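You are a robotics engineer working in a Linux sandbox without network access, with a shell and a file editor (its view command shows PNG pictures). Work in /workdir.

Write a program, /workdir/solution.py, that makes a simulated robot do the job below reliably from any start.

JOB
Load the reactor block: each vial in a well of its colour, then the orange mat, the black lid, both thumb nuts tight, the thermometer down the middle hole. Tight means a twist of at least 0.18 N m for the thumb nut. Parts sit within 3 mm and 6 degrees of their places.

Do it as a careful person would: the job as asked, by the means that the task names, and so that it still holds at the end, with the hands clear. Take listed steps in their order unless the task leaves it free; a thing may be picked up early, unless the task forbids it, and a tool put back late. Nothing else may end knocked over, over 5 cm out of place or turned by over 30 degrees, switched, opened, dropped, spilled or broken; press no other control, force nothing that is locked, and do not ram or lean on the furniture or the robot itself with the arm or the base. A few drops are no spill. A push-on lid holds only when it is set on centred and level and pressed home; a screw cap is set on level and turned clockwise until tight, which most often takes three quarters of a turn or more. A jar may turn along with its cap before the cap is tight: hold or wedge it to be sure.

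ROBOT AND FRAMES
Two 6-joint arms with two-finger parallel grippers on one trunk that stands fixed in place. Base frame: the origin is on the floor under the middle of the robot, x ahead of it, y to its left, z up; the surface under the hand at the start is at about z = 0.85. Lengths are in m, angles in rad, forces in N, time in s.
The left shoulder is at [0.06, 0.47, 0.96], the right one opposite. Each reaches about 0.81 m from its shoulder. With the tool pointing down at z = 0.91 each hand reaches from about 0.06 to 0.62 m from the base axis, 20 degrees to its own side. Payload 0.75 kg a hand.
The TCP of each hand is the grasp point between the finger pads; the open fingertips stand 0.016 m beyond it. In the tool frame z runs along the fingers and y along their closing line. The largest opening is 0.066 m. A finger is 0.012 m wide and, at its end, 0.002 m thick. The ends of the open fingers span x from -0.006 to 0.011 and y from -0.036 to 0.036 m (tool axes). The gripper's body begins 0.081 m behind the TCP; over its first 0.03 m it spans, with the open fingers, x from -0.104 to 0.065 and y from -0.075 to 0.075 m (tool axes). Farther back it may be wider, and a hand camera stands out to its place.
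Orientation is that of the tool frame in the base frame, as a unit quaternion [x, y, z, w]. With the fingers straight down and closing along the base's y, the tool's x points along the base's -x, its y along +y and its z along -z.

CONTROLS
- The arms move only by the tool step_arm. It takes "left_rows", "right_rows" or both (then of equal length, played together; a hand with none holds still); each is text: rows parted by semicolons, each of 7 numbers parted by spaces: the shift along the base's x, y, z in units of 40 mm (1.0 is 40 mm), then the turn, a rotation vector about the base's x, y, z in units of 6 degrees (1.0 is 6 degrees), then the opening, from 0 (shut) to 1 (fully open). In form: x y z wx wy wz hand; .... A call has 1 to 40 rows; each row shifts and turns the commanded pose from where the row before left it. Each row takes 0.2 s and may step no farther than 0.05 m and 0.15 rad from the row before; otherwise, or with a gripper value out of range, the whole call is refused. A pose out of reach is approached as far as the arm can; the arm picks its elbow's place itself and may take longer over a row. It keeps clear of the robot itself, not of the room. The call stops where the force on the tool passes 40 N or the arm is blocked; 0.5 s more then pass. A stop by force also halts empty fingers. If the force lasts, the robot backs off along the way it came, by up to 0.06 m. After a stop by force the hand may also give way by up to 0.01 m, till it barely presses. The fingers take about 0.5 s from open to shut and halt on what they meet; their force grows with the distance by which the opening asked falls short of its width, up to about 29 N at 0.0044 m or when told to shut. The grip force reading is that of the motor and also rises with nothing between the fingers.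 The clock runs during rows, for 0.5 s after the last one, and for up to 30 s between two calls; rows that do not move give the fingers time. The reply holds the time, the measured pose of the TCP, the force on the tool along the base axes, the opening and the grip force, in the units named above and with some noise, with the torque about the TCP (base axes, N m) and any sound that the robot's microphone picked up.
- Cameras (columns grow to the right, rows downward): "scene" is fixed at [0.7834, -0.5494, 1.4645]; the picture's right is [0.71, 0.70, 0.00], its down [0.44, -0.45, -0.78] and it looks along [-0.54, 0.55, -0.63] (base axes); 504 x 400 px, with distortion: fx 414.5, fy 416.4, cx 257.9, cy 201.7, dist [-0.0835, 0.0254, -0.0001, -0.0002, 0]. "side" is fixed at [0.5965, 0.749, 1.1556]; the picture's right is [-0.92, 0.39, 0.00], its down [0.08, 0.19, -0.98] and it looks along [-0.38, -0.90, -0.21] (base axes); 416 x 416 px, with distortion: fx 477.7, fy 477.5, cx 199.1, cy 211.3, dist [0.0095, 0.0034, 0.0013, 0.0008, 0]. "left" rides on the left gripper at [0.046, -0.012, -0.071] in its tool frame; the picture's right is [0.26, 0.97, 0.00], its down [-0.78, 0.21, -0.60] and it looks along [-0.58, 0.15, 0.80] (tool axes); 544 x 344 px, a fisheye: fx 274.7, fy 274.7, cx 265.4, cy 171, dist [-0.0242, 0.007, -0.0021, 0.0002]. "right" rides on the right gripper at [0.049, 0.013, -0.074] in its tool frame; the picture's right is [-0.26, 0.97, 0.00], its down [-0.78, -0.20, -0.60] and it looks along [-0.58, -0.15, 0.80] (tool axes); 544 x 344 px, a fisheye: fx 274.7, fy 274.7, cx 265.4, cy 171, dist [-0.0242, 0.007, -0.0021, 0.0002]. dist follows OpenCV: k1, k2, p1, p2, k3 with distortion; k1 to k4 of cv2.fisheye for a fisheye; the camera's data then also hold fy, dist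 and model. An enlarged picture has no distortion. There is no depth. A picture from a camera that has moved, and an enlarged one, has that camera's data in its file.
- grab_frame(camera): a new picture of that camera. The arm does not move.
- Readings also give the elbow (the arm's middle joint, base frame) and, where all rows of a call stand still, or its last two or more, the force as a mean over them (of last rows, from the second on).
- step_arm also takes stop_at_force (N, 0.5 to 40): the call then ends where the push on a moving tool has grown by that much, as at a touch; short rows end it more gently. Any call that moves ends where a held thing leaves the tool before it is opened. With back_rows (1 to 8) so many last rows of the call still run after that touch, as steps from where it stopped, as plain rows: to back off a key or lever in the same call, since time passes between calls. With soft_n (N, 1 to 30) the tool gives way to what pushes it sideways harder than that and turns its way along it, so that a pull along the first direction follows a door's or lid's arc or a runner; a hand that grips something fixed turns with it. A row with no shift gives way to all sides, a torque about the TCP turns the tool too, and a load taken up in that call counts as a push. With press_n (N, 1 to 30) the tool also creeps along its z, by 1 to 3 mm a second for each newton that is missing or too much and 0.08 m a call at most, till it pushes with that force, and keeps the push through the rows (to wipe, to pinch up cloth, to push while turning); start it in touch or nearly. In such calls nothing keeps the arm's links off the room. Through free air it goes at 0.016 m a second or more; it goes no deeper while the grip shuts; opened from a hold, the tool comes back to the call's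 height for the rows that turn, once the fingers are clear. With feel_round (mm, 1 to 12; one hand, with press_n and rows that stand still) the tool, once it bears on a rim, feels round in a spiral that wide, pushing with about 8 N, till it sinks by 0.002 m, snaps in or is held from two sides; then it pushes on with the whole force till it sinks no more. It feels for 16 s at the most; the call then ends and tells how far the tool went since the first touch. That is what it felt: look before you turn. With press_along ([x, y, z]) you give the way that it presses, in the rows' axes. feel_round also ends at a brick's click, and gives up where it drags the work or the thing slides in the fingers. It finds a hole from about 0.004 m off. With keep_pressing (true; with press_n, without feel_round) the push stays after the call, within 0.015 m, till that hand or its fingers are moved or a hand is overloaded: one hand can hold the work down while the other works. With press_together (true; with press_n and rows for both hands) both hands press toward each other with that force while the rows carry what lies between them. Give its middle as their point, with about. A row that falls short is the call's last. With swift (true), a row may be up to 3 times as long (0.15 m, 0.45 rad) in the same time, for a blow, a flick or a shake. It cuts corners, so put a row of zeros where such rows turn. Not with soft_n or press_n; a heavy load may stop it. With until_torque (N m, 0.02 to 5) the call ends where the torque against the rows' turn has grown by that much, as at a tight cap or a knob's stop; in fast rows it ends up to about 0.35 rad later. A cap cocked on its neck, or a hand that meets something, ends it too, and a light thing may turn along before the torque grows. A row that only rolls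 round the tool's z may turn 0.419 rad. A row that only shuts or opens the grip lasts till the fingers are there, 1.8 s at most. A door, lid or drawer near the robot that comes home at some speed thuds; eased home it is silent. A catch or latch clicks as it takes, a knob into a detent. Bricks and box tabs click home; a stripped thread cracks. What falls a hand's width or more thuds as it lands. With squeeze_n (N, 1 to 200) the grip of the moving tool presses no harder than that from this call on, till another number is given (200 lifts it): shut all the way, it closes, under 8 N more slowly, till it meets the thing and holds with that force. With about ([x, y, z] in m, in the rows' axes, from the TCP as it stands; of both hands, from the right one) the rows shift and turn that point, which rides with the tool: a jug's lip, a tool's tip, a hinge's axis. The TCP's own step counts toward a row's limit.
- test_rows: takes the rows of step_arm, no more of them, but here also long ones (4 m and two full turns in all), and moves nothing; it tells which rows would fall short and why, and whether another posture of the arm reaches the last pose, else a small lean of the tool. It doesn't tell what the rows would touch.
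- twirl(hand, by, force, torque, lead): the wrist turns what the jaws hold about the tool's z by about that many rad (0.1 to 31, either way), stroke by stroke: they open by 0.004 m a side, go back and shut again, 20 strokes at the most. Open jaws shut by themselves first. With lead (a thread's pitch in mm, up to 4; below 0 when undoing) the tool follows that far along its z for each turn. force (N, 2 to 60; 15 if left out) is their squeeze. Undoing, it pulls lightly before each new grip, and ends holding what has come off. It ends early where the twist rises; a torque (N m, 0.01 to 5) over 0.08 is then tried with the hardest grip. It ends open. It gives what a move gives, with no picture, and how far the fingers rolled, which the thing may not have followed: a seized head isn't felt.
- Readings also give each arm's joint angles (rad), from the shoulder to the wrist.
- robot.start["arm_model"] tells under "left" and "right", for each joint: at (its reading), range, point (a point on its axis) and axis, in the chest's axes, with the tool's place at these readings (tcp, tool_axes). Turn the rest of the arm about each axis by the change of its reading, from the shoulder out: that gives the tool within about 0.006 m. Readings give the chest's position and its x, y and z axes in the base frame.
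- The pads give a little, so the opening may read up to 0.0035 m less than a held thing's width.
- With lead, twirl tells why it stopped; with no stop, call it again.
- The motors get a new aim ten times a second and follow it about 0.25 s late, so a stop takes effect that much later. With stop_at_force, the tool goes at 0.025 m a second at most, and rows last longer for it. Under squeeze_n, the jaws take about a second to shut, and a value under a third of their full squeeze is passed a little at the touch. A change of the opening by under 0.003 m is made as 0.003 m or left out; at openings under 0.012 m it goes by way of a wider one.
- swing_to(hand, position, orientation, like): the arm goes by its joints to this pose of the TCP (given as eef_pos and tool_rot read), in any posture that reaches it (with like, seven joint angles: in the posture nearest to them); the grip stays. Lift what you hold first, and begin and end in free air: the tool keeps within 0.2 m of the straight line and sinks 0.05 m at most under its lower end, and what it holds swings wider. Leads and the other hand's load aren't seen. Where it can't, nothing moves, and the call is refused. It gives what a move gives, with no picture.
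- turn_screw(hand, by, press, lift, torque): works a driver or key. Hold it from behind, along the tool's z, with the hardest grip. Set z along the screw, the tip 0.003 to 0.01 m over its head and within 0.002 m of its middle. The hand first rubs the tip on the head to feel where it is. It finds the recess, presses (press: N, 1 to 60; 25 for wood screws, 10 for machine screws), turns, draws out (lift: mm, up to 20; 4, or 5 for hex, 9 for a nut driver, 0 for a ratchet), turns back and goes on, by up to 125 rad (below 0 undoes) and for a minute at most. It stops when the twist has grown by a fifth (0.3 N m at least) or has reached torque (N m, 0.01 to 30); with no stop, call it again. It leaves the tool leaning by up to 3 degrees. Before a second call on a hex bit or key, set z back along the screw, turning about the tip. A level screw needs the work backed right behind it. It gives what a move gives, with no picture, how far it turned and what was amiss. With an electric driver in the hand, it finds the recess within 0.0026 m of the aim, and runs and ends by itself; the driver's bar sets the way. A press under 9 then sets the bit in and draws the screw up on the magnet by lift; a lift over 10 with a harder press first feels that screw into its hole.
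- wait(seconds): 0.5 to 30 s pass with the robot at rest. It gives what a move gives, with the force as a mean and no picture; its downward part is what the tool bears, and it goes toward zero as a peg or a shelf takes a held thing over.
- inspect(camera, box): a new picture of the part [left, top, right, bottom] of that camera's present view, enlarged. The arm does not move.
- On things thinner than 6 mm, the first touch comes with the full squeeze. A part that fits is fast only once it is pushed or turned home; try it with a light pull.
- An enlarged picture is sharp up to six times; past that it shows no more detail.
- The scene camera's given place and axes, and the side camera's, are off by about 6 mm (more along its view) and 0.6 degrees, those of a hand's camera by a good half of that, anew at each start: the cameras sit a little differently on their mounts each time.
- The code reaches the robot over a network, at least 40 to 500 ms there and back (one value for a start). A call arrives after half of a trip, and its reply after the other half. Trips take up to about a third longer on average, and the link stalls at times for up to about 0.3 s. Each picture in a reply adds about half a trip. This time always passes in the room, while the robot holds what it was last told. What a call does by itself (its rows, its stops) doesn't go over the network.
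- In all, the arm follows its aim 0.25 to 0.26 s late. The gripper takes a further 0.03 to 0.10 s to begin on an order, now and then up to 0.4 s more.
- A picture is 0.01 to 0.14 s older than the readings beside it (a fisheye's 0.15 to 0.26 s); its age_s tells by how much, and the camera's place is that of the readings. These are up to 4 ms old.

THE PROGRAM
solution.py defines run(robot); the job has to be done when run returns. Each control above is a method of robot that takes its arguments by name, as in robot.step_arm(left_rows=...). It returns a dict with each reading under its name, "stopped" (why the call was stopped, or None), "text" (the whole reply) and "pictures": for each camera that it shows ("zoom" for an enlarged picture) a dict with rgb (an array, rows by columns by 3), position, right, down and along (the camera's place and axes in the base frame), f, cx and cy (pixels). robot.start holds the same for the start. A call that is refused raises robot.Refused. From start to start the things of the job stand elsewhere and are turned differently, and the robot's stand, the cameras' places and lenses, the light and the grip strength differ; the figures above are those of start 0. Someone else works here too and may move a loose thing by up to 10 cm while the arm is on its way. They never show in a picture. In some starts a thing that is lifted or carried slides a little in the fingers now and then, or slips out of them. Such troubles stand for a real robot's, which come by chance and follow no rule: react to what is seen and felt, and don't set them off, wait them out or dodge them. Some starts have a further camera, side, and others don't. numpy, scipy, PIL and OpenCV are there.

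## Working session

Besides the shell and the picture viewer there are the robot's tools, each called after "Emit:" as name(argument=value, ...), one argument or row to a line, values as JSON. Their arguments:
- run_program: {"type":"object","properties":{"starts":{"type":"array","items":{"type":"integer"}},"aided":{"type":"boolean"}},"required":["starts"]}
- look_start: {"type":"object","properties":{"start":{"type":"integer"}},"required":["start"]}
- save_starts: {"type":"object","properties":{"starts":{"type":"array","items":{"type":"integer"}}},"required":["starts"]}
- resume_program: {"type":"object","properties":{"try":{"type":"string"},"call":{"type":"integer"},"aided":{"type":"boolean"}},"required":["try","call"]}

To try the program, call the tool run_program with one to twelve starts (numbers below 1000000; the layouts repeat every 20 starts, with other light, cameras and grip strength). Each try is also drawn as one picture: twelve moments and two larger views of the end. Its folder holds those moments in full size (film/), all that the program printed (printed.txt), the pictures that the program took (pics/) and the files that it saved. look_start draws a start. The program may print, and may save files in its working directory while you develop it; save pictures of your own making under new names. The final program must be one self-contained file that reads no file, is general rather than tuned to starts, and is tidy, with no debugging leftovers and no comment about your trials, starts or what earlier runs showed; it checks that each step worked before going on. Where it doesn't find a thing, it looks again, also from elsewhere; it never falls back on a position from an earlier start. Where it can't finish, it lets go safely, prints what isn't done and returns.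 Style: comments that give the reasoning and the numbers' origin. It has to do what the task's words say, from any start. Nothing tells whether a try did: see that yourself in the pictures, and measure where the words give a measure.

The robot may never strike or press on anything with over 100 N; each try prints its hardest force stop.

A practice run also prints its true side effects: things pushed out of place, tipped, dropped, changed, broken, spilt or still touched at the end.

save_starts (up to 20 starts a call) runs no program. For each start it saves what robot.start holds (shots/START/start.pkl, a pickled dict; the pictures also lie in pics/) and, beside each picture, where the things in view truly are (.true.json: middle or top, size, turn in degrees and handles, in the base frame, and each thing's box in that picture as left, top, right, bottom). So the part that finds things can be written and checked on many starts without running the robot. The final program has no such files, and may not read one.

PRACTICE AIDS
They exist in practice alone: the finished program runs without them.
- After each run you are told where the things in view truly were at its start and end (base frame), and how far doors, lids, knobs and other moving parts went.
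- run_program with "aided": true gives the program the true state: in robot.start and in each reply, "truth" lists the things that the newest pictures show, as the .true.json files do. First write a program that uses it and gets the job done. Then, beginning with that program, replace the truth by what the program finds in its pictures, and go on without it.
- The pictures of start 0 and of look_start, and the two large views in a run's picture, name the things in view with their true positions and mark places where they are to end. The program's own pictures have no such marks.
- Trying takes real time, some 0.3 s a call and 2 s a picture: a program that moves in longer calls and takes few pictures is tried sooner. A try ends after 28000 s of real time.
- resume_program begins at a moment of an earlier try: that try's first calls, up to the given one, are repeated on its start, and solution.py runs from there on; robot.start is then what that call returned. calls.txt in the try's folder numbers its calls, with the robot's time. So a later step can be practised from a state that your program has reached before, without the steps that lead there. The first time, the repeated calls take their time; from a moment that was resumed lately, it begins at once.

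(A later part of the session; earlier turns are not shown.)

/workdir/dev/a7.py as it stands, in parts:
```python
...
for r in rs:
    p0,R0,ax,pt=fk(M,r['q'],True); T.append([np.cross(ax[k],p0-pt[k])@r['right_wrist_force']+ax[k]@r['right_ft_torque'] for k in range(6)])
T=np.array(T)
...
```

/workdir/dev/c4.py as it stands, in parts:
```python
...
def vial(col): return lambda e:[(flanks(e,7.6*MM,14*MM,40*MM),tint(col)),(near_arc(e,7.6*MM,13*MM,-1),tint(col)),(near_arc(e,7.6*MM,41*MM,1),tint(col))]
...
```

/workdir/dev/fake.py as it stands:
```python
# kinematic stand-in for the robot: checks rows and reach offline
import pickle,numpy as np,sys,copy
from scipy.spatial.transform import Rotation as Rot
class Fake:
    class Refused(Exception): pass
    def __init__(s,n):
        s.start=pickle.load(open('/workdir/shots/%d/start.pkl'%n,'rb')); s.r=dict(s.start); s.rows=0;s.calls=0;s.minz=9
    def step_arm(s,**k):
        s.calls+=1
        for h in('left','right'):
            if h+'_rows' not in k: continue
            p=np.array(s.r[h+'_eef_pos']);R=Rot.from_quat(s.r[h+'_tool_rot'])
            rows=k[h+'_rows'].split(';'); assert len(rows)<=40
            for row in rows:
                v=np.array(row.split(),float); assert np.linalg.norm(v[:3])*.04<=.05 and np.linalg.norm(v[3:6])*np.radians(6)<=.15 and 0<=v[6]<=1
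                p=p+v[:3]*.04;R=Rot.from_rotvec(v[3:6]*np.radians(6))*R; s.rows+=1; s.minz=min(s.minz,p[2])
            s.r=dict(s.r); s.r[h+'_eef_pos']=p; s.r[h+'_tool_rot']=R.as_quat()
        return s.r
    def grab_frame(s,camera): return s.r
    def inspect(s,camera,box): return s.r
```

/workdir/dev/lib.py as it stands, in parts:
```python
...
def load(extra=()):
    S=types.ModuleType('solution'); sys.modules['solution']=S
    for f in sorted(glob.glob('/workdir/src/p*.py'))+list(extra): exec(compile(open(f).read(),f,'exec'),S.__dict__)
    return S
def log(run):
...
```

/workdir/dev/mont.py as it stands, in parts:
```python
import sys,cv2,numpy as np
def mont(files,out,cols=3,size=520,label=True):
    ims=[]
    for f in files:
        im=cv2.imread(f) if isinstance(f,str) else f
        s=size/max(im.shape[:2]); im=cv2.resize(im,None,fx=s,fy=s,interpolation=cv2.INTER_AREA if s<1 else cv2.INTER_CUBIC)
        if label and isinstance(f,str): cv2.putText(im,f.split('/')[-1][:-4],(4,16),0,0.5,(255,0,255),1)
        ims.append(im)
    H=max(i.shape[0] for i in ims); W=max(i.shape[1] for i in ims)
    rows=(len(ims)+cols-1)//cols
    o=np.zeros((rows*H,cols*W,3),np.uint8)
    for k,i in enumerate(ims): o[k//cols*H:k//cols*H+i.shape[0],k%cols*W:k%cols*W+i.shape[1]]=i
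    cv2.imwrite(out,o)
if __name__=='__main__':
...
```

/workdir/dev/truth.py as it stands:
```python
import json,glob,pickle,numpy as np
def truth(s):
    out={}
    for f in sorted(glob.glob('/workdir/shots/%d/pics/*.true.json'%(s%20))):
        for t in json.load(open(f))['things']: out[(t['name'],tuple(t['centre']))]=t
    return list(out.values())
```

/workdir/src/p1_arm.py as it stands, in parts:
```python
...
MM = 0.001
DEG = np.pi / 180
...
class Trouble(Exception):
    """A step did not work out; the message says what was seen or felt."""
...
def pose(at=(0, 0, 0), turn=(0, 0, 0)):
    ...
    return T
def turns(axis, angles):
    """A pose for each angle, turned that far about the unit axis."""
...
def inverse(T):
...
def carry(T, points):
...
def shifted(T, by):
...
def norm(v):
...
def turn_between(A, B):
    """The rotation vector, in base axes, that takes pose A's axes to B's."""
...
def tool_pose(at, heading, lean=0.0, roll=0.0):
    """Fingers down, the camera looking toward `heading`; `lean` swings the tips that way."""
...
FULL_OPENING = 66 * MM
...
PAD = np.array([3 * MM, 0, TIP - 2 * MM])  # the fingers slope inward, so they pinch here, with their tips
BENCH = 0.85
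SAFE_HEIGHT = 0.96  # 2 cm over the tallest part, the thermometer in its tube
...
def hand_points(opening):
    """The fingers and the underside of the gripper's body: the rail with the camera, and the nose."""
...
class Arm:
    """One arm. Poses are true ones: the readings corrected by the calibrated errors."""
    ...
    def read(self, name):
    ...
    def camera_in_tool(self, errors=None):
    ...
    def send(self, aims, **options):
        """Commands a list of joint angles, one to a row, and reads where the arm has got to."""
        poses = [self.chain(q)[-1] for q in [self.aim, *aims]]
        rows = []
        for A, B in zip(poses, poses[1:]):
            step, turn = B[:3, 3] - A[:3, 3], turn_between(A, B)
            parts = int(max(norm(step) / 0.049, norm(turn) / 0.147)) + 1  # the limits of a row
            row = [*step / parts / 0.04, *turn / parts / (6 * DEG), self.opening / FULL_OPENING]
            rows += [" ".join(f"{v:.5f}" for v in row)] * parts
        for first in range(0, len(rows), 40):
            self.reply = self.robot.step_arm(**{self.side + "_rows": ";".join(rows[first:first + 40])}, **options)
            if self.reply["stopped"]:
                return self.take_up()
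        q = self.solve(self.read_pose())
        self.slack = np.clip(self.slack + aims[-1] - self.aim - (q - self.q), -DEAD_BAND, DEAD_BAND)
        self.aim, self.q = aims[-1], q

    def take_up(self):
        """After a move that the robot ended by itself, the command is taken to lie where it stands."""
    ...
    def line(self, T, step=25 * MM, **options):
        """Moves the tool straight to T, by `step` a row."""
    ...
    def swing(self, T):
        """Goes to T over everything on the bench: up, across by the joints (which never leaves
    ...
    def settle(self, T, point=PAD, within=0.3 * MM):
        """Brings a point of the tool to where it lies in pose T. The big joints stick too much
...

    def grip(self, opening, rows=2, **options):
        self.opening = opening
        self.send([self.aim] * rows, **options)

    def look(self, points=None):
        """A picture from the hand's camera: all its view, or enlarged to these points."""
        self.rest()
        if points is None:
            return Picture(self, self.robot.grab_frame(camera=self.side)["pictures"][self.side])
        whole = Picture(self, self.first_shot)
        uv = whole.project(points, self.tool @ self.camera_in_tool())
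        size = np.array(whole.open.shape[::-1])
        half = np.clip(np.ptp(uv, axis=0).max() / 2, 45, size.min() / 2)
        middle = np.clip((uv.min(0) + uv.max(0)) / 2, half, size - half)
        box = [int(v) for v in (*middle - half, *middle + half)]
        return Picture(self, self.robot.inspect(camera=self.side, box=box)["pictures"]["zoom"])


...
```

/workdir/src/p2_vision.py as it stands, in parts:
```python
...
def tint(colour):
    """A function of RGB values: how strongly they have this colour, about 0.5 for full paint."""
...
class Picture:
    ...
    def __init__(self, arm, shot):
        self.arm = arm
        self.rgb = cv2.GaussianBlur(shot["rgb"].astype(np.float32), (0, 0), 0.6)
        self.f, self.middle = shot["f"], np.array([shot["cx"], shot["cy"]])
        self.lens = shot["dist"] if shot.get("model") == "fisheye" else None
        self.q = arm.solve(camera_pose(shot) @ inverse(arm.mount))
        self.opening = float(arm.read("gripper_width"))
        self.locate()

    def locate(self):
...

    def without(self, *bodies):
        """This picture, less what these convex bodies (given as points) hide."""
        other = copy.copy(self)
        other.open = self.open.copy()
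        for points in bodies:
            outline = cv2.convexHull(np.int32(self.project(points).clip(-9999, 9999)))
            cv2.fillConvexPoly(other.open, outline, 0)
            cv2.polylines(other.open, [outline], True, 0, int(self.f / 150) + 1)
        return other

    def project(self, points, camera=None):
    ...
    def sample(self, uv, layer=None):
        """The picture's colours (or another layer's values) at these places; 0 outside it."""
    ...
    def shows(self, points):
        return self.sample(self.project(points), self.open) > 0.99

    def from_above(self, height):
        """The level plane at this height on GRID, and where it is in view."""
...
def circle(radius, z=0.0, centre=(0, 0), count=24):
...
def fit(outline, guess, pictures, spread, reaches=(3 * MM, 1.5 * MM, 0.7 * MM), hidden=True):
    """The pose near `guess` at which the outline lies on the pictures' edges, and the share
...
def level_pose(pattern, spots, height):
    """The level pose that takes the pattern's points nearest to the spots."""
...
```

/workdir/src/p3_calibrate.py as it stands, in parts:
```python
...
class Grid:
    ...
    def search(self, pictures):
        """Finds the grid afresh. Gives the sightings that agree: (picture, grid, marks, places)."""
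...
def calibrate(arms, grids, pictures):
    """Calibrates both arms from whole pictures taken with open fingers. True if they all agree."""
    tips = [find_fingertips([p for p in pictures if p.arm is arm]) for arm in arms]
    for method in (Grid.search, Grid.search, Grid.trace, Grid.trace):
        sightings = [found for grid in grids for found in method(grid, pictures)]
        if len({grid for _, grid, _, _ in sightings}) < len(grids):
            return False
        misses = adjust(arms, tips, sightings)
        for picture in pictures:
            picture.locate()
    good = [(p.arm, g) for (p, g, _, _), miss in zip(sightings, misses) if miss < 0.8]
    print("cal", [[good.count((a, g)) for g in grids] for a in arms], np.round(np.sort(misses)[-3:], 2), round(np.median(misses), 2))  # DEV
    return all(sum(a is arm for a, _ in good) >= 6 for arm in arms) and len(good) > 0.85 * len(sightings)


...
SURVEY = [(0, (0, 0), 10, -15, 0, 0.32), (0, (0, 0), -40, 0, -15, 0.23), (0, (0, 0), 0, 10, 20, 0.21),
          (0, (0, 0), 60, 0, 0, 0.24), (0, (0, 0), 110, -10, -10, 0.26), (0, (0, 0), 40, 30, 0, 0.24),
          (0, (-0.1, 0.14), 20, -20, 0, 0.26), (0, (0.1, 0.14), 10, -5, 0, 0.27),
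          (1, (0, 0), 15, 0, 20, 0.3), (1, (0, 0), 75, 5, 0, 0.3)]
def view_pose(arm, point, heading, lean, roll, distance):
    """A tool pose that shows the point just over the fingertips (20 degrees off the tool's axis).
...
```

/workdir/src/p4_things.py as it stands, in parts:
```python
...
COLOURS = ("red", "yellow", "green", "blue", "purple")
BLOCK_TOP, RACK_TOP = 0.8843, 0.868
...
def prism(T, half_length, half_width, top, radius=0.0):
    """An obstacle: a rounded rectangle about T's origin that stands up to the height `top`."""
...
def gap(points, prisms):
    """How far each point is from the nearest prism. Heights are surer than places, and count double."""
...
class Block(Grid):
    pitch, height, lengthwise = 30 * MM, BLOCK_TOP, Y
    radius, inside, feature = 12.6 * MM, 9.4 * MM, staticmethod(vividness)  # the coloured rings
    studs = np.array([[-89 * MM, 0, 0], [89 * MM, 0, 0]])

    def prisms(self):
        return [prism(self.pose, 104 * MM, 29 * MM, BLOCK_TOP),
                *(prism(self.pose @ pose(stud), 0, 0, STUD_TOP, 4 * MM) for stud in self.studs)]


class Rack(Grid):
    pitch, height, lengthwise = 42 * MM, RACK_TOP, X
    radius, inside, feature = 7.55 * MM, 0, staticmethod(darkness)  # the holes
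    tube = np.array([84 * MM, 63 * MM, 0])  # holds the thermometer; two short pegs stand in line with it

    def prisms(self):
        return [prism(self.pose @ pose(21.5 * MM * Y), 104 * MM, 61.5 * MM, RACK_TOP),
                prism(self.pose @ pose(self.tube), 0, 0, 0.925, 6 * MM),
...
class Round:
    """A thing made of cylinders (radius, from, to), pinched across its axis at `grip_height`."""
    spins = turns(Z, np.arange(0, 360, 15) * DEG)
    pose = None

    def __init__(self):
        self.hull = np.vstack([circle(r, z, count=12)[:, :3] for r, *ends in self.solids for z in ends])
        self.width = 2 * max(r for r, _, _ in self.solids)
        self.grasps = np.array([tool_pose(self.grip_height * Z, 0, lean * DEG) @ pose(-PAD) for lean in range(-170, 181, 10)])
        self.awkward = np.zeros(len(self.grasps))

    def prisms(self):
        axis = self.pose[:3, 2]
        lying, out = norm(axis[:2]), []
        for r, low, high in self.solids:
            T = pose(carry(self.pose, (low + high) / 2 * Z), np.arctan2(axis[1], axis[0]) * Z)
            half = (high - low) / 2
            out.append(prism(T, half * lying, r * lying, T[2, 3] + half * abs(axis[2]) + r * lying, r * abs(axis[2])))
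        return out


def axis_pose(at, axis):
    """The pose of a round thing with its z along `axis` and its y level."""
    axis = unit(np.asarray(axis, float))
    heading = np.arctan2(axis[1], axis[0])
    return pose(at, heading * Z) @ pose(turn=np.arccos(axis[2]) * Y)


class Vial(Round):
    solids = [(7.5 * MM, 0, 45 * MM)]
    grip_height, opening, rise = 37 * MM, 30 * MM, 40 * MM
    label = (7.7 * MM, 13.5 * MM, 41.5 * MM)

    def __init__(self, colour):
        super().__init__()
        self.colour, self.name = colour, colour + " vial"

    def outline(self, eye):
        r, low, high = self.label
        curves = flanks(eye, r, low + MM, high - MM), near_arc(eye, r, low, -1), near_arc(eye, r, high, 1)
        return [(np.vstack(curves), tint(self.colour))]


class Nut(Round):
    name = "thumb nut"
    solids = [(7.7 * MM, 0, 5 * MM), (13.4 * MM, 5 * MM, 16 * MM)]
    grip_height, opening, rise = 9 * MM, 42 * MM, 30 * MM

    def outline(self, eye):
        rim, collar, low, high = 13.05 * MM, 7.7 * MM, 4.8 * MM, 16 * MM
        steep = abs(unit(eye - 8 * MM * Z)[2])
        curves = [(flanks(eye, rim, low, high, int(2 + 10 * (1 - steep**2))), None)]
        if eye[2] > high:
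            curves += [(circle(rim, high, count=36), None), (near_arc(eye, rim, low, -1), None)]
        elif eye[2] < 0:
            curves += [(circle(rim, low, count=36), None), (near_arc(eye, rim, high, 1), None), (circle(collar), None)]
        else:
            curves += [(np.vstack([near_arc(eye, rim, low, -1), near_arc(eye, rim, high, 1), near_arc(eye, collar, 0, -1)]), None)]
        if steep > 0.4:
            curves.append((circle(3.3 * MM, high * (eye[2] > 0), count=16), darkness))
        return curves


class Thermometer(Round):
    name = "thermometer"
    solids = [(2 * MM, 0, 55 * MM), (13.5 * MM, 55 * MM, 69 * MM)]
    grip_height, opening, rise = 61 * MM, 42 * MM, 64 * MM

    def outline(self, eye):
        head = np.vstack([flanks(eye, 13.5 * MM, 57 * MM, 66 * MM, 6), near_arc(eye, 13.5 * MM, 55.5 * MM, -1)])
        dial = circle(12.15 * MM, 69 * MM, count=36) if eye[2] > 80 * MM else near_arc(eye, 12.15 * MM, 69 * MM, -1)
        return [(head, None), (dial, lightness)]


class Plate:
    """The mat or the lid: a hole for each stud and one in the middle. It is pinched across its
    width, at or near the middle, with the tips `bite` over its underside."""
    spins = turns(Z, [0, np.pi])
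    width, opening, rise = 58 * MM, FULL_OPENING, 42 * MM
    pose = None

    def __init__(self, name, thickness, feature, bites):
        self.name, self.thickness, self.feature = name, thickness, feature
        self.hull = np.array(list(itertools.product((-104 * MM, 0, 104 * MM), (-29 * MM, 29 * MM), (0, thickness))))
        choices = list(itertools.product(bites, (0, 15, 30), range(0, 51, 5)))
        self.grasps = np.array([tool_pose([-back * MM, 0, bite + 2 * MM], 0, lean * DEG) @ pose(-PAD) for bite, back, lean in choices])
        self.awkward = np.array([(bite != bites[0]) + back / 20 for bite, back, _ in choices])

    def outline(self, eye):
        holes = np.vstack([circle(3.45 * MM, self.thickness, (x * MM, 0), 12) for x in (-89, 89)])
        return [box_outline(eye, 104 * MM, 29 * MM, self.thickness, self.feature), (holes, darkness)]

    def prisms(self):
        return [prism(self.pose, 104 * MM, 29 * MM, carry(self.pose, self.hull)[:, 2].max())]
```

```bash
cd /workdir && python3 - <<'E'
p='/workdir/src/p4_things.py'; s=open(p).read()
s=s.replace("grip_height, opening, rise = 37 * MM, 30 * MM, 40 * MM","grip_height, rise, squeeze = 37 * MM, 40 * MM, 20")
s=s.replace("grip_height, opening, rise = 9 * MM, 42 * MM, 30 * MM","grip_height, rise, squeeze = 9 * MM, 30 * MM, 30")
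s=s.replace("grip_height, opening, rise = 61 * MM, 42 * MM, 64 * MM","grip_height, rise, squeeze = 61 * MM, 64 * MM, 30")
s=s.replace("    width, opening, rise = 58 * MM, FULL_OPENING, 42 * MM\n","    width, opening, rise = 58 * MM, FULL_OPENING, 42 * MM\n    doubt = np.array([3 * MM, 3 * MM, MM, 0.5 * DEG, 0.5 * DEG, 2 * DEG])\n")
s=s.replace("def __init__(self, name, thickness, feature, bites):\n        self.name, self.thickness, self.feature = name, thickness, feature","def __init__(self, name, thickness, feature, bites, squeeze):\n        self.name, self.thickness, self.feature, self.squeeze = name, thickness, feature, squeeze")
s=s.replace("        self.width = 2 * max(r for r, _, _ in self.solids)\n","        self.width = 2 * max(r for r, _, _ in self.solids)\n        self.opening = self.width + 11 * MM\n")
s=s.replace('''    spins = turns(Z, np.arange(0, 360, 15) * DEG)
''','''    spins = turns(Z, np.arange(0, 360, 15) * DEG)
    doubt = np.array([3 * MM, 3 * MM, 1.5 * MM, 2 * DEG, 2 * DEG, 0.01 * DEG])
''')
s=s.replace('''    studs = np.array([[-89 * MM, 0, 0], [89 * MM, 0, 0]])
''','''    studs = np.array([[-89 * MM, 0, 0], [89 * MM, 0, 0]])
    colours = None

    def outline(self, eye):
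        if self.colours is None:
            return super().outline(eye)
        return [(circle(self.radius, 0, mark[:2]), tint(colour)) for mark, colour in zip(self.marks, self.colours)]

    def read_colours(self, pictures):
        """Notes the colour of each well's ring."""
        rings = carry(self.pose, [circle(11 * MM, 0, mark[:2])[:, :3] for mark in self.marks])
        votes = sum(np.array([(tint(c)(p.sample(p.project(rings))) * p.shows(rings)).sum(1) for c in COLOURS]) for p in pictures)
        self.colours = [COLOURS[k] for k in votes.argmax(0)]
''')
open(p,'w').write(s)
E
cat > src/p6_plan.py <<'E'


# ---------------------------------------------------------------- choosing grasps

def hand_costs(arm, thing, at, grasps, obstacles, clutter):
    """For each grasp of a thing that rests at pose `at`: what it costs this arm, and the tool's
    pose. Leaning costs, and so does nearness to obstacles and joint limits; 1 is a little awkward."""
    tools = at @ thing.spins @ grasps[:, None]
    lean, roll = np.arccos(np.clip(-tools[..., 2, 2], -1, 1)), abs(tools[..., 2, 1])
    room = np.minimum(arm.room(tools), arm.room(shifted(tools, thing.rise * Z)))
    cost = (lean / (25 * DEG)) ** 2 + (1 - room / 0.4).clip(0) ** 2 + (roll / 0.1) ** 2
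    cost[(room < 0.02) | (lean > 56 * DEG) | (roll > 0.3)] = np.inf
    points = hand_points(thing.opening)
    near = [p for p in obstacles if gap(at[:3, 3] * [1, 1, 0], [p]) < 0.2]
    for index in map(tuple, np.argwhere(np.isfinite(cost))):
        hand = carry(tools[index], points)
        clear = gap(hand[hand[:, 2] < max(SAFE_HEIGHT, hand[:, 2].min() + MM)], near).min()
        cost[index] += np.inf if clear < MM else (3 * MM / clear) ** 2 + (1 - gap(hand, clutter).min() / 0.01).clip(0)
    best = np.arange(len(tools)), cost.argmin(1)
    return cost[best], tools[best]


class Bench:
    """What is known of the bench, and the ways to carry a thing across it."""

    def __init__(self, arms):
        self.arms = arms
        self.block, self.rack = Block(), Rack()
        self.vials = [Vial(colour) for colour in COLOURS * 2]
        self.mat = Plate("orange mat", 5 * MM, tint("orange"), (-2 * MM, 1.2 * MM), 20)
        self.lid = Plate("black lid", 10 * MM, darkness, (3 * MM,), 30)
        self.nuts, self.thermometer = [Nut(), Nut()], Thermometer()
        self.things = [*self.vials, self.mat, self.lid, *self.nuts, self.thermometer]
        self.supports = []  # the low bars that the mat and lid lay on
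        self.placed = set()

    def obstacles(self, but):
        things = [p for thing in self.things if thing is not but and thing.pose is not None for p in thing.prisms()]
        return [prism(np.eye(4), 9, 9, BENCH), *self.block.prisms(), *self.rack.prisms(), *self.supports, *things]

    def clutter(self):
        """Other lab ware stands behind the rack: racks of tubes, and a tall pipette stand on the left."""
        return [prism(self.rack.pose @ pose([0.67, 0, 0]), 0.5, 1, 0.985), prism(self.rack.pose @ pose([0.66, 0.6, 0]), 0.5, 0.5, 2)]

    def costs(self, arm, thing, at, grasps):
        return hand_costs(arm, thing, at, grasps, self.obstacles(thing), self.clutter())

    def rests(self, thing):
        """Poses in which a round thing can be set down for a new grip: on free patches of the
        bench or of the rack's top, upright; a nut that is upside down also goes on its side."""
        on_bench = np.mgrid[-130:131:10, -400:201:10, 0:1].reshape(3, -1).T * MM + (BENCH - RACK_TOP) * Z
        on_rack = MM * np.array([[x, y, 0] for x in (-63, -21, 21, 63) for y in (0, 45)])
        poses = []
        for spots in carry(self.rack.pose, on_rack), carry(self.rack.pose, on_bench):
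            clear = gap(spots, [p for p in self.obstacles(thing) if p[-1] > spots[0, 2] + MM])
            while clear.max() > thing.width / 2 + 12 * MM:
                spot = spots[np.argmax(clear.clip(0, 0.04) - 0.01 * norm(spots - self.block.pose[:3, 3]))]
                poses.append(pose(spot))
                clear[norm(spots - spot) < 0.04] = 0
        if thing.pose[2, 2] < -0.5:
            sides = turns(Z, np.arange(0, 360, 90) * DEG) @ axis_pose([-thing.grip_height, 0, thing.width / 2], X)
            poses = [T @ side for T in poses if T[2, 3] < BENCH + MM for side in sides] + poses
        return poses

    def route(self, thing, goals, care):
        """The first leg of the easiest way to any of the goals: an arm, its pose for the pick and
        where it takes the thing. `care` weighs how awkward the hand is at the goal."""
        places, tables = [thing.pose, *goals], []
        for more in ([], self.rests(thing) if isinstance(thing, Round) else []):
            places += more
            tables += [[self.costs(arm, thing, at, thing.grasps) for arm in self.arms] for at in places[len(tables):]]
            cost = np.array([[c + thing.awkward / 2 for c, _ in table] for table in tables])
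            cost[1:len(goals) + 1] *= care
            legs = cost[:, None] + cost + 4  # each grip is a risk of its own
            leg = legs.min((2, 3))
            leg[:, 0] = np.inf
            left = np.array([0 if 0 < k <= len(goals) else np.inf for k in range(len(places))])
            for _ in range(4):
                left = np.minimum(left, (leg + left).min(1))
            if left[0] < 9:  # no way by a second grip could be much better
                break
        if np.isinf(left[0]):
            raise Trouble(f"no hand can take the {thing.name} there")
        to = np.argmin(leg[0] + left)
        a, grasp = np.unravel_index(legs[0, to].argmin(), cost.shape[1:])
        print("route", thing.name, self.arms[a].side, "to", "goal" if to <= len(goals) else places[to][:3, 3].round(3), "cost", round(left[0], 1), cost[0, a, grasp].round(1), cost[to, a, grasp].round(1), "lean", [round(np.degrees(np.arccos(min(1, -tables[k][a][1][grasp][2, 2])))) for k in (0, to)])  # DEV
        return self.arms[a], tables[0][a][1][grasp], places[to]
E
cat > dev/c7.py <<'E'
# plan all layouts from truth
from lib import *
S=load(); globals().update({k:v for k,v in S.__dict__.items() if not k.startswith('__')})
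def from_truth(B,TT,W=np.eye(4)):
    free=list(B.things)
    for t in TT:
        nm=t['name']; c=np.array(t['centre']); yaw=t['yaw']*DEG
        for th in free:
            if th.name==nm or (nm,th.name) in(('seal mat','orange mat'),('reactor lid','black lid')):
                h=t['size'][2]
                if isinstance(th,Plate): T=pose(c,yaw*Z)
                else: T=axis_pose(c,pose(turn=yaw*Z)[:3,:3]@pose(turn=t['tilt']*DEG*Y)[:3,2])
                th.pose=W@T@pose([0,0,-h/2]); th.pose[2,3]+=.0005*(round(h*1000)%2); free.remove(th); break
    return free
if __name__=='__main__':
  for n in map(int,sys.argv[1:]):
    st=pickle.load(open('/workdir/shots/%d/start.pkl'%n,'rb')); rob=types.SimpleNamespace(start=st)
    B=Bench([Arm(rob,'right'),Arm(rob,'left')]); TT=truth(n); print('==',n,[t.name for t in from_truth(B,TT)]); D={t['name']:t for t in TT}
    b=D['reactor block']; B.block.pose=pose([*b['centre'][:2],BLOCK_TOP],b['yaw']*DEG*Z); B.rack.pose=pose([*(np.array(D['thermometer']['centre'][:2])-[.084,.063]),RACK_TOP])
    t0=time.process_time()
    def go(th,goals,care):
        for k in range(5):
            try: a,T,to=B.route(th,goals,care)
            except Trouble as e: print('FAIL',e); th.pose=goals[0]; return
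            th.pose=to
            if any(to is g for g in goals): return
    for k,v in enumerate(B.vials):
        if v.pose is not None: go(v,[B.block.pose@pose(B.block.marks[k]-.03*Z)],3)
    go(B.mat,[B.block.pose@pose(.0147*Z)],1); go(B.lid,[B.block.pose@pose(.0197*Z)],1)
    for nut,s in zip(B.nuts,B.block.studs): go(nut,[B.block.pose@pose(s+.03*Z)],10)
    go(B.thermometer,[B.block.pose@pose(-.024*Z)],1); print('cpu',round(time.process_time()-t0))
E
cd dev && python3 c7.py 0 17 13 2>&1 | cut -c1-130
```

```text
== 0 []
route red vial right to goal cost 5.0 0.2 0.9 lean [10, 10]
route yellow vial left to [0.26 0.   0.85] cost 8.3 0.0 0.0 lean [0, 0]
route yellow vial right to goal cost 4.3 0.0 0.3 lean [0, 0]
route green vial right to goal cost 4.3 0.0 0.3 lean [0, 0]
route blue vial left to [ 0.26 -0.04  0.85] cost 8.3 0.0 0.0 lean [0, 0]
route blue vial right to goal cost 4.3 0.0 0.3 lean [0, 0]
route purple vial right to goal cost 4.3 0.0 0.3 lean [0, 0]
route red vial left to [ 0.26 -0.04  0.85] cost 8.4 0.0 0.0 lean [0, 0]
route red vial right to goal cost 4.4 0.0 0.4 lean [0, 0]
route yellow vial right to goal cost 7.2 0.7 2.5 lean [20, 20]
route green vial left to [ 0.26 -0.04  0.85] cost 9.1 0.2 0.2 lean [10, 10]
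route green vial right to goal cost 4.7 0.0 0.7 lean [0, 0]
route blue vial right to goal cost 5.1 0.2 0.9 lean [10, 10]
route purple vial right to goal cost 5.2 0.0 1.2 lean [0, 0]
route orange mat right to goal cost 8.1 4.0 0.1 lean [0, 0]
route black lid right to goal cost 4.3 0.0 0.2 lean [0, 0]
route thumb nut left to [ 0.26 -0.04  0.85] cost 8.6 0.0 0.0 lean [0, 0]
route thumb nut right to goal cost 4.5 0.0 0.4 lean [0, 0]
route thumb nut left to [ 0.26 -0.04  0.85] cost 8.6 0.0 0.0 lean [0, 0]
route thumb nut right to goal cost 4.5 0.0 0.4 lean [0, 0]
route thermometer left to [ 0.26 -0.04  0.85] cost 8.5 0.2 0.2 lean [10, 10]
route thermometer right to goal cost 4.1 0.0 0.1 lean [0, 0]
cpu 22
== 17 []
route red vial left to goal cost 4.9 0.0 0.9 lean [0, 0]
route yellow vial left to goal cost 5.1 0.2 1.0 lean [10, 10]
route green vial left to goal cost 6.9 0.2 2.7 lean [10, 10]
route blue vial left to goal cost 7.6 0.7 3.0 lean [20, 20]
route purple vial left to [ 0.39 -0.01  0.85] cost 9.2 0.2 0.2 lean [10, 10]
route purple vial right to goal cost 4.8 0.5 0.3 lean [0, 0]
route red vial left to goal cost 6.0 0.2 1.8 lean [10, 10]
route yellow vial left to goal cost 7.7 0.2 3.5 lean [10, 10]
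route green vial right to goal cost 7.7 0.7 3.0 lean [20, 20]
route blue vial left to [ 0.39 -0.01  0.85] cost 10.6 0.2 0.2 lean [10, 10]
route blue vial right to goal cost 6.2 0.2 2.0 lean [10, 10]
route purple vial left to [ 0.39 -0.01  0.85] cost 10.4 0.2 0.2 lean [10, 10]
route purple vial right to goal cost 6.0 0.2 1.8 lean [10, 10]
route orange mat right to goal cost 12.6 5.8 2.8 lean [35, 35]
route black lid right to goal cost 5.8 0.4 1.4 lean [15, 15]
route thumb nut left to [0.39 0.32 0.86] cost 34.4 10.2 4.0 lean [40, 50]
route thumb nut left to [0.41 0.18 0.87] cost 16.2 2.6 4.1 lean [40, 50]
route thumb nut left to goal cost 5.5 0.0 1.4 lean [0, 0]
route thumb nut left to [ 0.33 -0.02  0.85] cost 8.6 0.0 0.1 lean [0, 0]
route thumb nut right to goal cost 4.5 0.0 0.4 lean [0, 0]
route thermometer left to goal cost 5.8 0.7 1.1 lean [20, 20]
cpu 20
== 13 []
route red vial left to goal cost 5.2 0.2 1.0 lean [10, 10]
route yellow vial left to goal cost 5.7 0.2 1.6 lean [10, 10]
route green vial left to goal cost 7.3 0.6 2.6 lean [20, 20]
route blue vial left to goal cost 9.0 0.6 4.3 lean [20, 20]
route purple vial right to goal cost 5.9 1.0 0.9 lean [10, 10]
route red vial left to goal cost 6.2 0.2 2.0 lean [10, 10]
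route yellow vial right to goal cost 7.7 0.9 2.8 lean [20, 20]
route green vial right to goal cost 7.6 1.1 2.5 lean [20, 20]
route blue vial left to [ 0.34 -0.02  0.85] cost 9.0 0.0 0.2 lean [0, 0]
route blue vial right to goal cost 4.7 0.0 0.7 lean [0, 0]
route purple vial left to [ 0.34 -0.02  0.85] cost 9.5 0.0 0.2 lean [0, 0]
route purple vial right to goal cost 5.2 0.0 1.2 lean [0, 0]
route orange mat right to goal cost 5.3 1.2 0.1 lean [0, 0]
route black lid right to goal cost 4.3 0.0 0.2 lean [0, 0]
FAIL no hand can take the thumb nut there
route thumb nut left to [ 0.28 -0.03  0.85] cost 8.6 0.0 0.0 lean [0, 0]
route thumb nut right to goal cost 4.5 0.0 0.4 lean [0, 0]
route thermometer left to goal cost 6.2 0.7 1.5 lean [20, 20]
cpu 13
```

```bash
cd /workdir && python3 - <<'E'
p='/workdir/src/p1_arm.py'; s=open(p).read()
s=s.replace('''            if self.reply["stopped"]:
                return self.take_up()
''','''            if self.reply["stopped"]:
                self.take_up()
                if "stop_at_force" in options or "until_torque" in options:
                    return
                raise Trouble(f"the {self.side} arm stopped: {self.reply['stopped']}")
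''')
s=s.replace('''        uv = whole.project(points, self.tool @ self.camera_in_tool())
        size = np.array(whole.open.shape[::-1])
        half = np.clip(np.ptp(uv, axis=0).max() / 2, 45, size.min() / 2)
''','''        size = np.array(whole.open.shape[::-1])
        uv = whole.project(points, self.tool @ self.camera_in_tool()).clip(0, size)
        half = np.clip(np.ptp(uv, axis=0).max() / 2 + 15, 45, size.min() / 2)
''')
s=s.replace('''    def grip(self, opening''','''    def lower(self, T, step=8 * MM):
        """Goes down to T. The joints are soft, so what is in the way shows as a lag, which it gives."""
        self.line(T, step)
        return carry(self.tool, PAD)[2] - carry(T, PAD)[2]

    def grip(self, opening''')
open(p,'w').write(s)
p='/workdir/src/p2_vision.py'; s=open(p).read()
s=s.replace('''        self.opening = float(arm.read("gripper_width"))
''','''        self.opening = float(arm.read("gripper_width"))
        self.floor = 0.0  # what lies lower than this counts as hidden
''')
s=s.replace('''    def without(self, *bodies):
        """This picture, less what these convex bodies (given as points) hide."""
        other = copy.copy(self)
        other.open = self.open.copy()
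''','''    def without(self, *bodies, below=0.0):
        """This picture, less what these convex bodies (given as points) hide, and all below a height."""
        other = copy.copy(self)
        other.open, other.floor = self.open.copy(), below
''')
s=s.replace("        return self.sample(self.project(points), self.open) > 0.99\n\n    def from_above","        return (self.sample(self.project(points), self.open) > 0.99) & (points[..., 2] > self.floor)\n\n    def from_above")
open(p,'w').write(s)
p='/workdir/src/p4_things.py'; s=open(p).read()
s=s.replace('''def axis_pose(at, axis):''','''def body(thing, above=0.0):
    """Points round the part of a thing that stands over this height."""
    return np.maximum(carry(thing.pose, thing.hull), [-9, -9, above])


def axis_pose(at, axis):''')
open(p,'w').write(s)
p='/workdir/src/p6_plan.py'; s=open(p).read()
s=s.replace("self.rests(thing) if isinstance(thing, Round) else []","self.rests(thing) if isinstance(thing, (Vial, Nut)) else []")
s=s.replace('        print("route"','        note("route"')
open(p,'w').write(s)
p='/workdir/src/p3_calibrate.py'; s=open(p).read()
s=s.replace('    print("cal"','    note("cal"')
open(p,'w').write(s)
E
cat > src/p7_handle.py <<'E'


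# ---------------------------------------------------------------- picking up and setting down

FIRST_LOOK = (6 * MM, 3 * MM, 1.5 * MM, 0.7 * MM)  # how far off edges are sought, round by round


class Hands(Bench):
    """Moves things. Each move is aimed by a fresh picture, as they may shift or slide in the fingers."""
    working = None

    def use(self, arm):
        """Only one arm is over the bench at a time; the other waits beside its shoulder."""
        for other in self.arms:
            if other is not arm and self.working is not arm:
                other.swing(tool_pose([0.22, 0.52 * np.sign(other.shoulder[1]), 1.08], 0))
        self.working = arm

    def check(self, arm, thing, below=0.0):
        """Looks closely where a thing should be, and notes where it is."""
        picture = arm.look(body(thing)).without(below=below)
        T, support = fit(thing.outline, thing.pose, [picture], thing.doubt, FIRST_LOOK)
        note("check", thing.name, round(support, 2), change(thing.pose, T))  # DEV
        if support < 0.45:
            raise Trouble(f"the {thing.name} isn't where it was")
        thing.pose = T

    def measure_load(self, arm, picture):
        """Notes how the load sits in the fingers."""
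        thing = arm.load
        doubt = np.r_[[2 * MM] * 3, 3 * DEG, 3 * DEG, thing.doubt[5]]
        T, support = fit(thing.outline, picture.tool @ arm.held, [picture], doubt, FIRST_LOOK)
        note("load", thing.name, round(support, 2), change(arm.held, inverse(picture.tool) @ T), "pad", (carry(inverse(T) @ picture.tool, PAD) * 1e3).round(1))  # DEV
        if support < 0.45:
            raise Trouble(f"the {thing.name} has shifted in the fingers")
        thing.pose, arm.held = T, inverse(picture.tool) @ T

    def look_at_load(self, arm):
        self.measure_load(arm, arm.look(carry(arm.tool @ arm.held, arm.load.hull)))

    def pick(self, arm, thing, T):
        self.use(arm)
        grasp = inverse(thing.pose) @ T
        arm.opening = thing.opening
        arm.swing(shifted(T, thing.rise * Z))
        self.check(arm, thing)
        T = thing.pose @ grasp
        arm.settle(shifted(T, 16 * MM * Z), within=MM)
        if arm.lower(T) > 3 * MM:
            raise Trouble(f"the fingers met something beside the {thing.name}")
        arm.settle(T, within=0.7 * MM)
        arm.grip(0, squeeze_n=thing.squeeze)
        note("grip", thing.name, arm.read("gripper_width"), arm.read("grip_force"), change(T, arm.tool))  # DEV
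        if abs(arm.read("gripper_width") + 1.5 * MM - thing.width) > 3.5 * MM:  # the pads give up to 3.5 mm
            raise Trouble(f"the fingers missed the {thing.name}")
        arm.load, arm.held = thing, inverse(arm.tool) @ thing.pose
        arm.line(shifted(arm.tool, thing.rise * Z), 12 * MM)
        self.look_at_load(arm)

    def turned_to_hand(self, arm, goal):
        """The goal, turned about its z so that the hand, as it holds the thing, is best placed."""
        cost, tools = self.costs(arm, arm.load, goal, inverse(arm.held)[None])
        if np.isinf(cost[0]):
            raise Trouble(f"the {arm.load.name} can't be set there with this grip")
        return tools[0] @ arm.held

    def release(self, arm):
        thing = arm.load
        thing.pose, arm.load = arm.tool @ arm.held, None
        arm.grip(thing.opening)
        arm.line(shifted(arm.tool, 30 * MM * Z), 10 * MM)

    def set_down(self, arm, rest):
        """Stands the load on a flat place. The last 2 mm of the way are more than is there, to make sure of the touch."""
        thing, rest = arm.load, self.turned_to_hand(arm, rest)
        arm.swing(shifted(rest, 20 * MM * Z) @ inverse(arm.held))
        self.look_at_load(arm)
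        lag = arm.lower(shifted(rest, -1.5 * MM * Z) @ inverse(arm.held), 5 * MM)
        note("set down", round(lag * 1e3, 1), change(rest, arm.tool @ arm.held))  # DEV
        self.release(arm)
        thing.pose = rest
        self.check(arm, thing)

    def fetch(self, thing, goals, care=1):
        """Gets a thing into a hand that can take it to one of the goals, setting it down
        in between if need be. Gives that arm and the goal's index."""
        for _ in range(5):
            arm, T, to = self.route(thing, goals, care)
            self.pick(arm, thing, T)
            for index, goal in enumerate(goals):
                if to is goal:
                    return arm, index
            self.set_down(arm, to)
        raise Trouble(f"the {thing.name} doesn't get any nearer")

    def thread(self, arm, goal, way, sight, depth):
        """Brings the load to `goal`, given in the block's axes, where the last `way` metres lead into
        a hole or over a stud. `sight` measures the load and gives the block's pose. If the
        first `depth` metres lag, it has landed on the rim: then it lifts and aims again."""
        for attempt in range(4):
            seat = sight() @ goal
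            T = seat @ inverse(arm.held)
            arm.settle(shifted(T, (way + 2 * MM) * Z), arm.held[:3, 3])
            note("aim", change(shifted(seat, (way + 2 * MM) * Z), arm.tool @ arm.held))  # DEV
            lag = arm.lower(shifted(arm.tool, -(2 * MM + depth) * Z), 2 * MM)
            note("lag", round(lag * 1e3, 1), change(shifted(seat, (way - depth) * Z), arm.tool @ arm.held), arm.read("wrist_force"))  # DEV
            if lag < 0.4 * depth:
                lag = arm.lower(T, 4 * MM)
                note("home", round(lag * 1e3, 1), change(seat, arm.tool @ arm.held), arm.read("wrist_force"))  # DEV
                if lag < 3 * MM:
                    return seat
            arm.line(shifted(T, (way + 4 * MM) * Z), 6 * MM)
        raise Trouble(f"the {arm.load.name} doesn't go in")
E
cat > src/p8_job.py <<'E'


# ---------------------------------------------------------------- the job

WELL_DEPTH = 30 * MM


class Job(Hands):
    def survey(self):
        """Takes the pictures that calibrate the arms and show the whole bench."""
        grids, pictures = (self.block, self.rack), []
        for k, arm in enumerate(self.arms):
            self.use(arm)
            for other, shift, heading, lean, roll, distance in SURVEY:
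                grid, mirror = grids[(k + other) % 2], 1 - 2 * k
                middle = [0.42, 0.13 if grid is self.rack else -0.13, grid.height] if grid.pose is None else grid.pose[:3, 3]
                T = view_pose(arm, np.add(middle, [*shift, 0]), mirror * heading * DEG, lean * DEG, mirror * roll * DEG, distance)
                if T is not None:
                    arm.swing(T)
                    pictures.append(arm.look())
                for grid in grids:
                    if grid.pose is None:
                        grid.search(pictures[-1:])
        if not calibrate(self.arms, grids, pictures):
            raise Trouble("the pictures don't agree on the block and the rack")
        self.block.read_colours(pictures)
        return pictures

    def sight_block(self, arm, near):
        """Measures the load and the block in one picture, so that the arm's errors drop out."""
        rings = carry(self.block.pose, self.block.marks)
        rings = rings[np.argsort(norm(rings - near))[:6]]
        picture = arm.look(np.vstack([rings, carry(arm.tool @ arm.held, arm.load.hull)]))
        self.measure_load(arm, picture)
        picture = picture.without(body(arm.load), *(body(vial, BLOCK_TOP) for vial in self.placed))
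        T, support = fit(self.block.outline, self.block.pose, [picture], [3 * MM] * 3 + [0.5 * DEG] * 2 + [DEG], FIRST_LOOK)
        note("block", round(support, 2), change(self.block.pose, T))  # DEV
        if support < 0.5:
            raise Trouble("the block isn't where it was")
        return T

    def load_vial(self, vial):
        wells = [k for k, colour in enumerate(self.block.colours) if colour == vial.colour and k not in self.filled]
        goals = [self.block.pose @ pose(self.block.marks[k] - WELL_DEPTH * Z) for k in wells]
        arm, index = self.fetch(vial, goals, 3)
        goal = self.turned_to_hand(arm, goals[index])
        arm.swing(shifted(goal, (WELL_DEPTH + 20 * MM) * Z) @ inverse(arm.held))
        arm.settle(shifted(goal, (WELL_DEPTH + 5 * MM) * Z) @ inverse(arm.held), arm.held[:3, 3], 2 * MM)
        self.thread(arm, inverse(self.block.pose) @ goal, WELL_DEPTH, lambda: self.sight_block(arm, goal[:3, 3]), 6 * MM)
        self.release(arm)
        vial.pose = goal
        self.check(arm, vial, BLOCK_TOP + MM)
        self.placed.add(vial)
        self.filled.add(wells[index])
E
cat > dev/tail.py <<'E'


# ======== dev harness (not part of the final program) ========
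import pickle as _pickle, time as _time, traceback as _tb, sys as _sys, types as _types, io as _io
_SPY=[None]
def note(*a):
    s=_SPY[0]
    with open('notes.txt','a') as f: print('%d %d'%(s.base+len(s.log)-1,s.now),*a,file=f)
def change(A,B):
    return ' '.join('%.1f'%v for v in (B[:3,3]-A[:3,3])*1e3)+' / '+' '.join('%.1f'%v for v in turn_between(A,B)/DEG)
class Spy:
    def __init__(s, robot):
        s._r = robot; s.Refused = robot.Refused; s.start = robot.start; s.log = [('start', {}, s._strip(robot.start))]; s.base=0; s.now=0
    def _strip(s, r):
        r = dict(r); r['pictures'] = {k: {a: b for a, b in p.items() if a != 'rgb'} for k, p in r.get('pictures', {}).items()}; return r
    def __getattr__(s, name):
        f = getattr(s._r, name)
        def call(**k):
            t = _time.time(); r = f(**k); e = s._strip(r); e['real'] = _time.time() - t; s.log.append((name, k, e)); s.now=r.get('time',s.now); return r
        return call
    def save(s): _pickle.dump(s.log, open('log.pkl', 'wb'))
def state_of(job):
    arms=[{k:(job.things.index(v) if k=='load' and v else v) for k,v in vars(a).items() if k not in('robot',)} for a in job.arms]
    for a in arms: a['reply']=_SPY[0]._strip(a['reply'])
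    return dict(arms=arms,poses=[t.pose for t in job.things],block=job.block.pose,colours=job.block.colours,rack=job.rack.pose,supports=job.supports,
        placed=[job.things.index(t) for t in job.placed],filled=job.filled,working=job.arms.index(job.working),call=_SPY[0].base+len(_SPY[0].log)-1,extra=getattr(job,'extra',None))
def checkpoint(job,name):
    st=state_of(job); _pickle.dump(st,open('cp_%s.pkl'%name,'wb')); note('CHECKPOINT',name)
def restore(robot,st):
    arms=[Arm.__new__(Arm) for _ in range(2)]; job=Job(arms)
    for a,d in zip(arms,st['arms']):
        vars(a).update(d); a.robot=robot
        if a.load is not None: a.load=job.things[a.load]
    for t,T in zip(job.things,st['poses']): t.pose=T
    job.block.pose,job.block.colours,job.rack.pose,job.supports,job.filled=st['block'],st['colours'],st['rack'],st['supports'],st['filled']
    job.placed={job.things[k] for k in st['placed']}; job.working=arms[st['working']]; job.extra=st['extra']
    if _SPY[0]: _SPY[0].base=st['call']
    return job
_run = run
def run(robot):
    spy = _SPY[0] = Spy(robot)
    try: _run(spy)
    except Exception: note(_tb.format_exc()); print(_tb.format_exc()[-300:])
    finally: spy.save()
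E
cat > dev/e7.py <<'E'
def from_truth(job,robot):
    TT={}
    for n,k,r in robot.log:
        for t in r.get('truth') or []: TT[(t['name'],round(t['centre'][0],2),round(t['centre'][1],2))]=t
    TT=list(TT.values()); D={t['name']:np.array(t['centre']) for t in TT}
    W=level_pose(np.array([D['reactor block'],D['thermometer']-[.084,.063,0]]),np.array([job.block.pose[:2,3],job.rack.pose[:2,3]]),0)
    free=list(job.things)
    for t in TT:
        nm=t['name']; c=np.array(t['centre']); yaw=t['yaw']*DEG
        for th in free:
            if th.name==nm or (nm,th.name) in(('seal mat','orange mat'),('reactor lid','black lid')):
                h=t['size'][2]
                T=pose(c,yaw*Z) if isinstance(th,Plate) else axis_pose(c,pose(turn=yaw*Z)[:3,:3]@pose(turn=t['tilt']*DEG*Y)[:3,2])
                th.pose=W@T@pose([0,0,-h/2]); th.pose[2,3]+=.0005*(round(h*1000)%2); free.remove(th); break
def run(robot):
    job=Job([Arm(robot,'right'),Arm(robot,'left')]); job.filled=set()
    job.survey(); from_truth(job,robot); checkpoint(job,'survey')
    for v in sorted(job.vials,key=lambda v:v.pose[1,3]):
        job.load_vial(v); checkpoint(job,'v%d'%len(job.placed))
    print('done')
E
cat > dev/build.sh <<'E'
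#!/bin/sh
# usage: build.sh [extra dev files]; "final" = no harness
cd /workdir
if [ "$1" = final ]; then cat src/p*.py | grep -v '# DEV$' > solution.py; else cat src/p*.py "$@" dev/tail.py > solution.py; fi
python3 -c "import ast;ast.parse(open('/workdir/solution.py').read())"
E
sed -i 's/^    return S$/    S.note=lambda *a:print(*a); S.change=lambda A,B:" ".join("%.1f"%v for v in (B[:3,3]-A[:3,3])*1e3)+" \/ "+" ".join("%.1f"%v for v in S.turn_between(A,B)\/S.DEG)\n    return S/' dev/lib.py
dev/build.sh dev/e7.py
cat > dev/c8.py <<'E'
# calibration regression on logged surveys
from lib import *
S=load()
for run in sys.argv[1:]:
    arms,P=pictures(S,run); W=[p for p in P if p.lens is not None and p.i>0][:20]; G=[S.Block(),S.Rack()]; t=time.process_time()
    print(run,S.calibrate([arms['right'],arms['left']],G,W),[(g.pose[:3,3]*1000).round() for g in G],round(time.process_time()-t)); G[0].read_colours(W); print(''.join(c[0] for c in G[0].colours))
E
cd dev; python3 c8.py 010_start32 010_start25; python3 - <<'E'
from lib import *
from fake import Fake
S=load(); r=Fake(3); A=[S.Arm(r,'right'),S.Arm(r,'left')]; J=S.Job(A); J.use(A[0]); a=A[0]
T=S.view_pose(a,np.array([.42,-.13,.88]),.2,-.2,0,.3); a.swing(T); print(S.change(T,a.tool)); T=S.tool_pose([.55,-.15,.88],.5); a.swing(T); print(S.change(T,a.tool),r.rows,r.calls)
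E
```

```text
cal [[10, 7], [10, 6]] [0.26 0.35 0.38] 0.14
010_start32 True [array([ 434., -227.,  884.]), array([430.,  39., 868.])] 17
rygbpbpryg
cal [[9, 7], [6, 5]] [0.5  0.93 1.03] 0.22
010_start25 True [array([ 414., -215.,  884.]), array([443.,  19., 868.])] 18
gyrpbpbgyr
0.4 0.6 1.0 / -0.2 -0.2 0.0
-0.1 -0.0 0.1 / 0.0 0.0 -0.0 48 4
```

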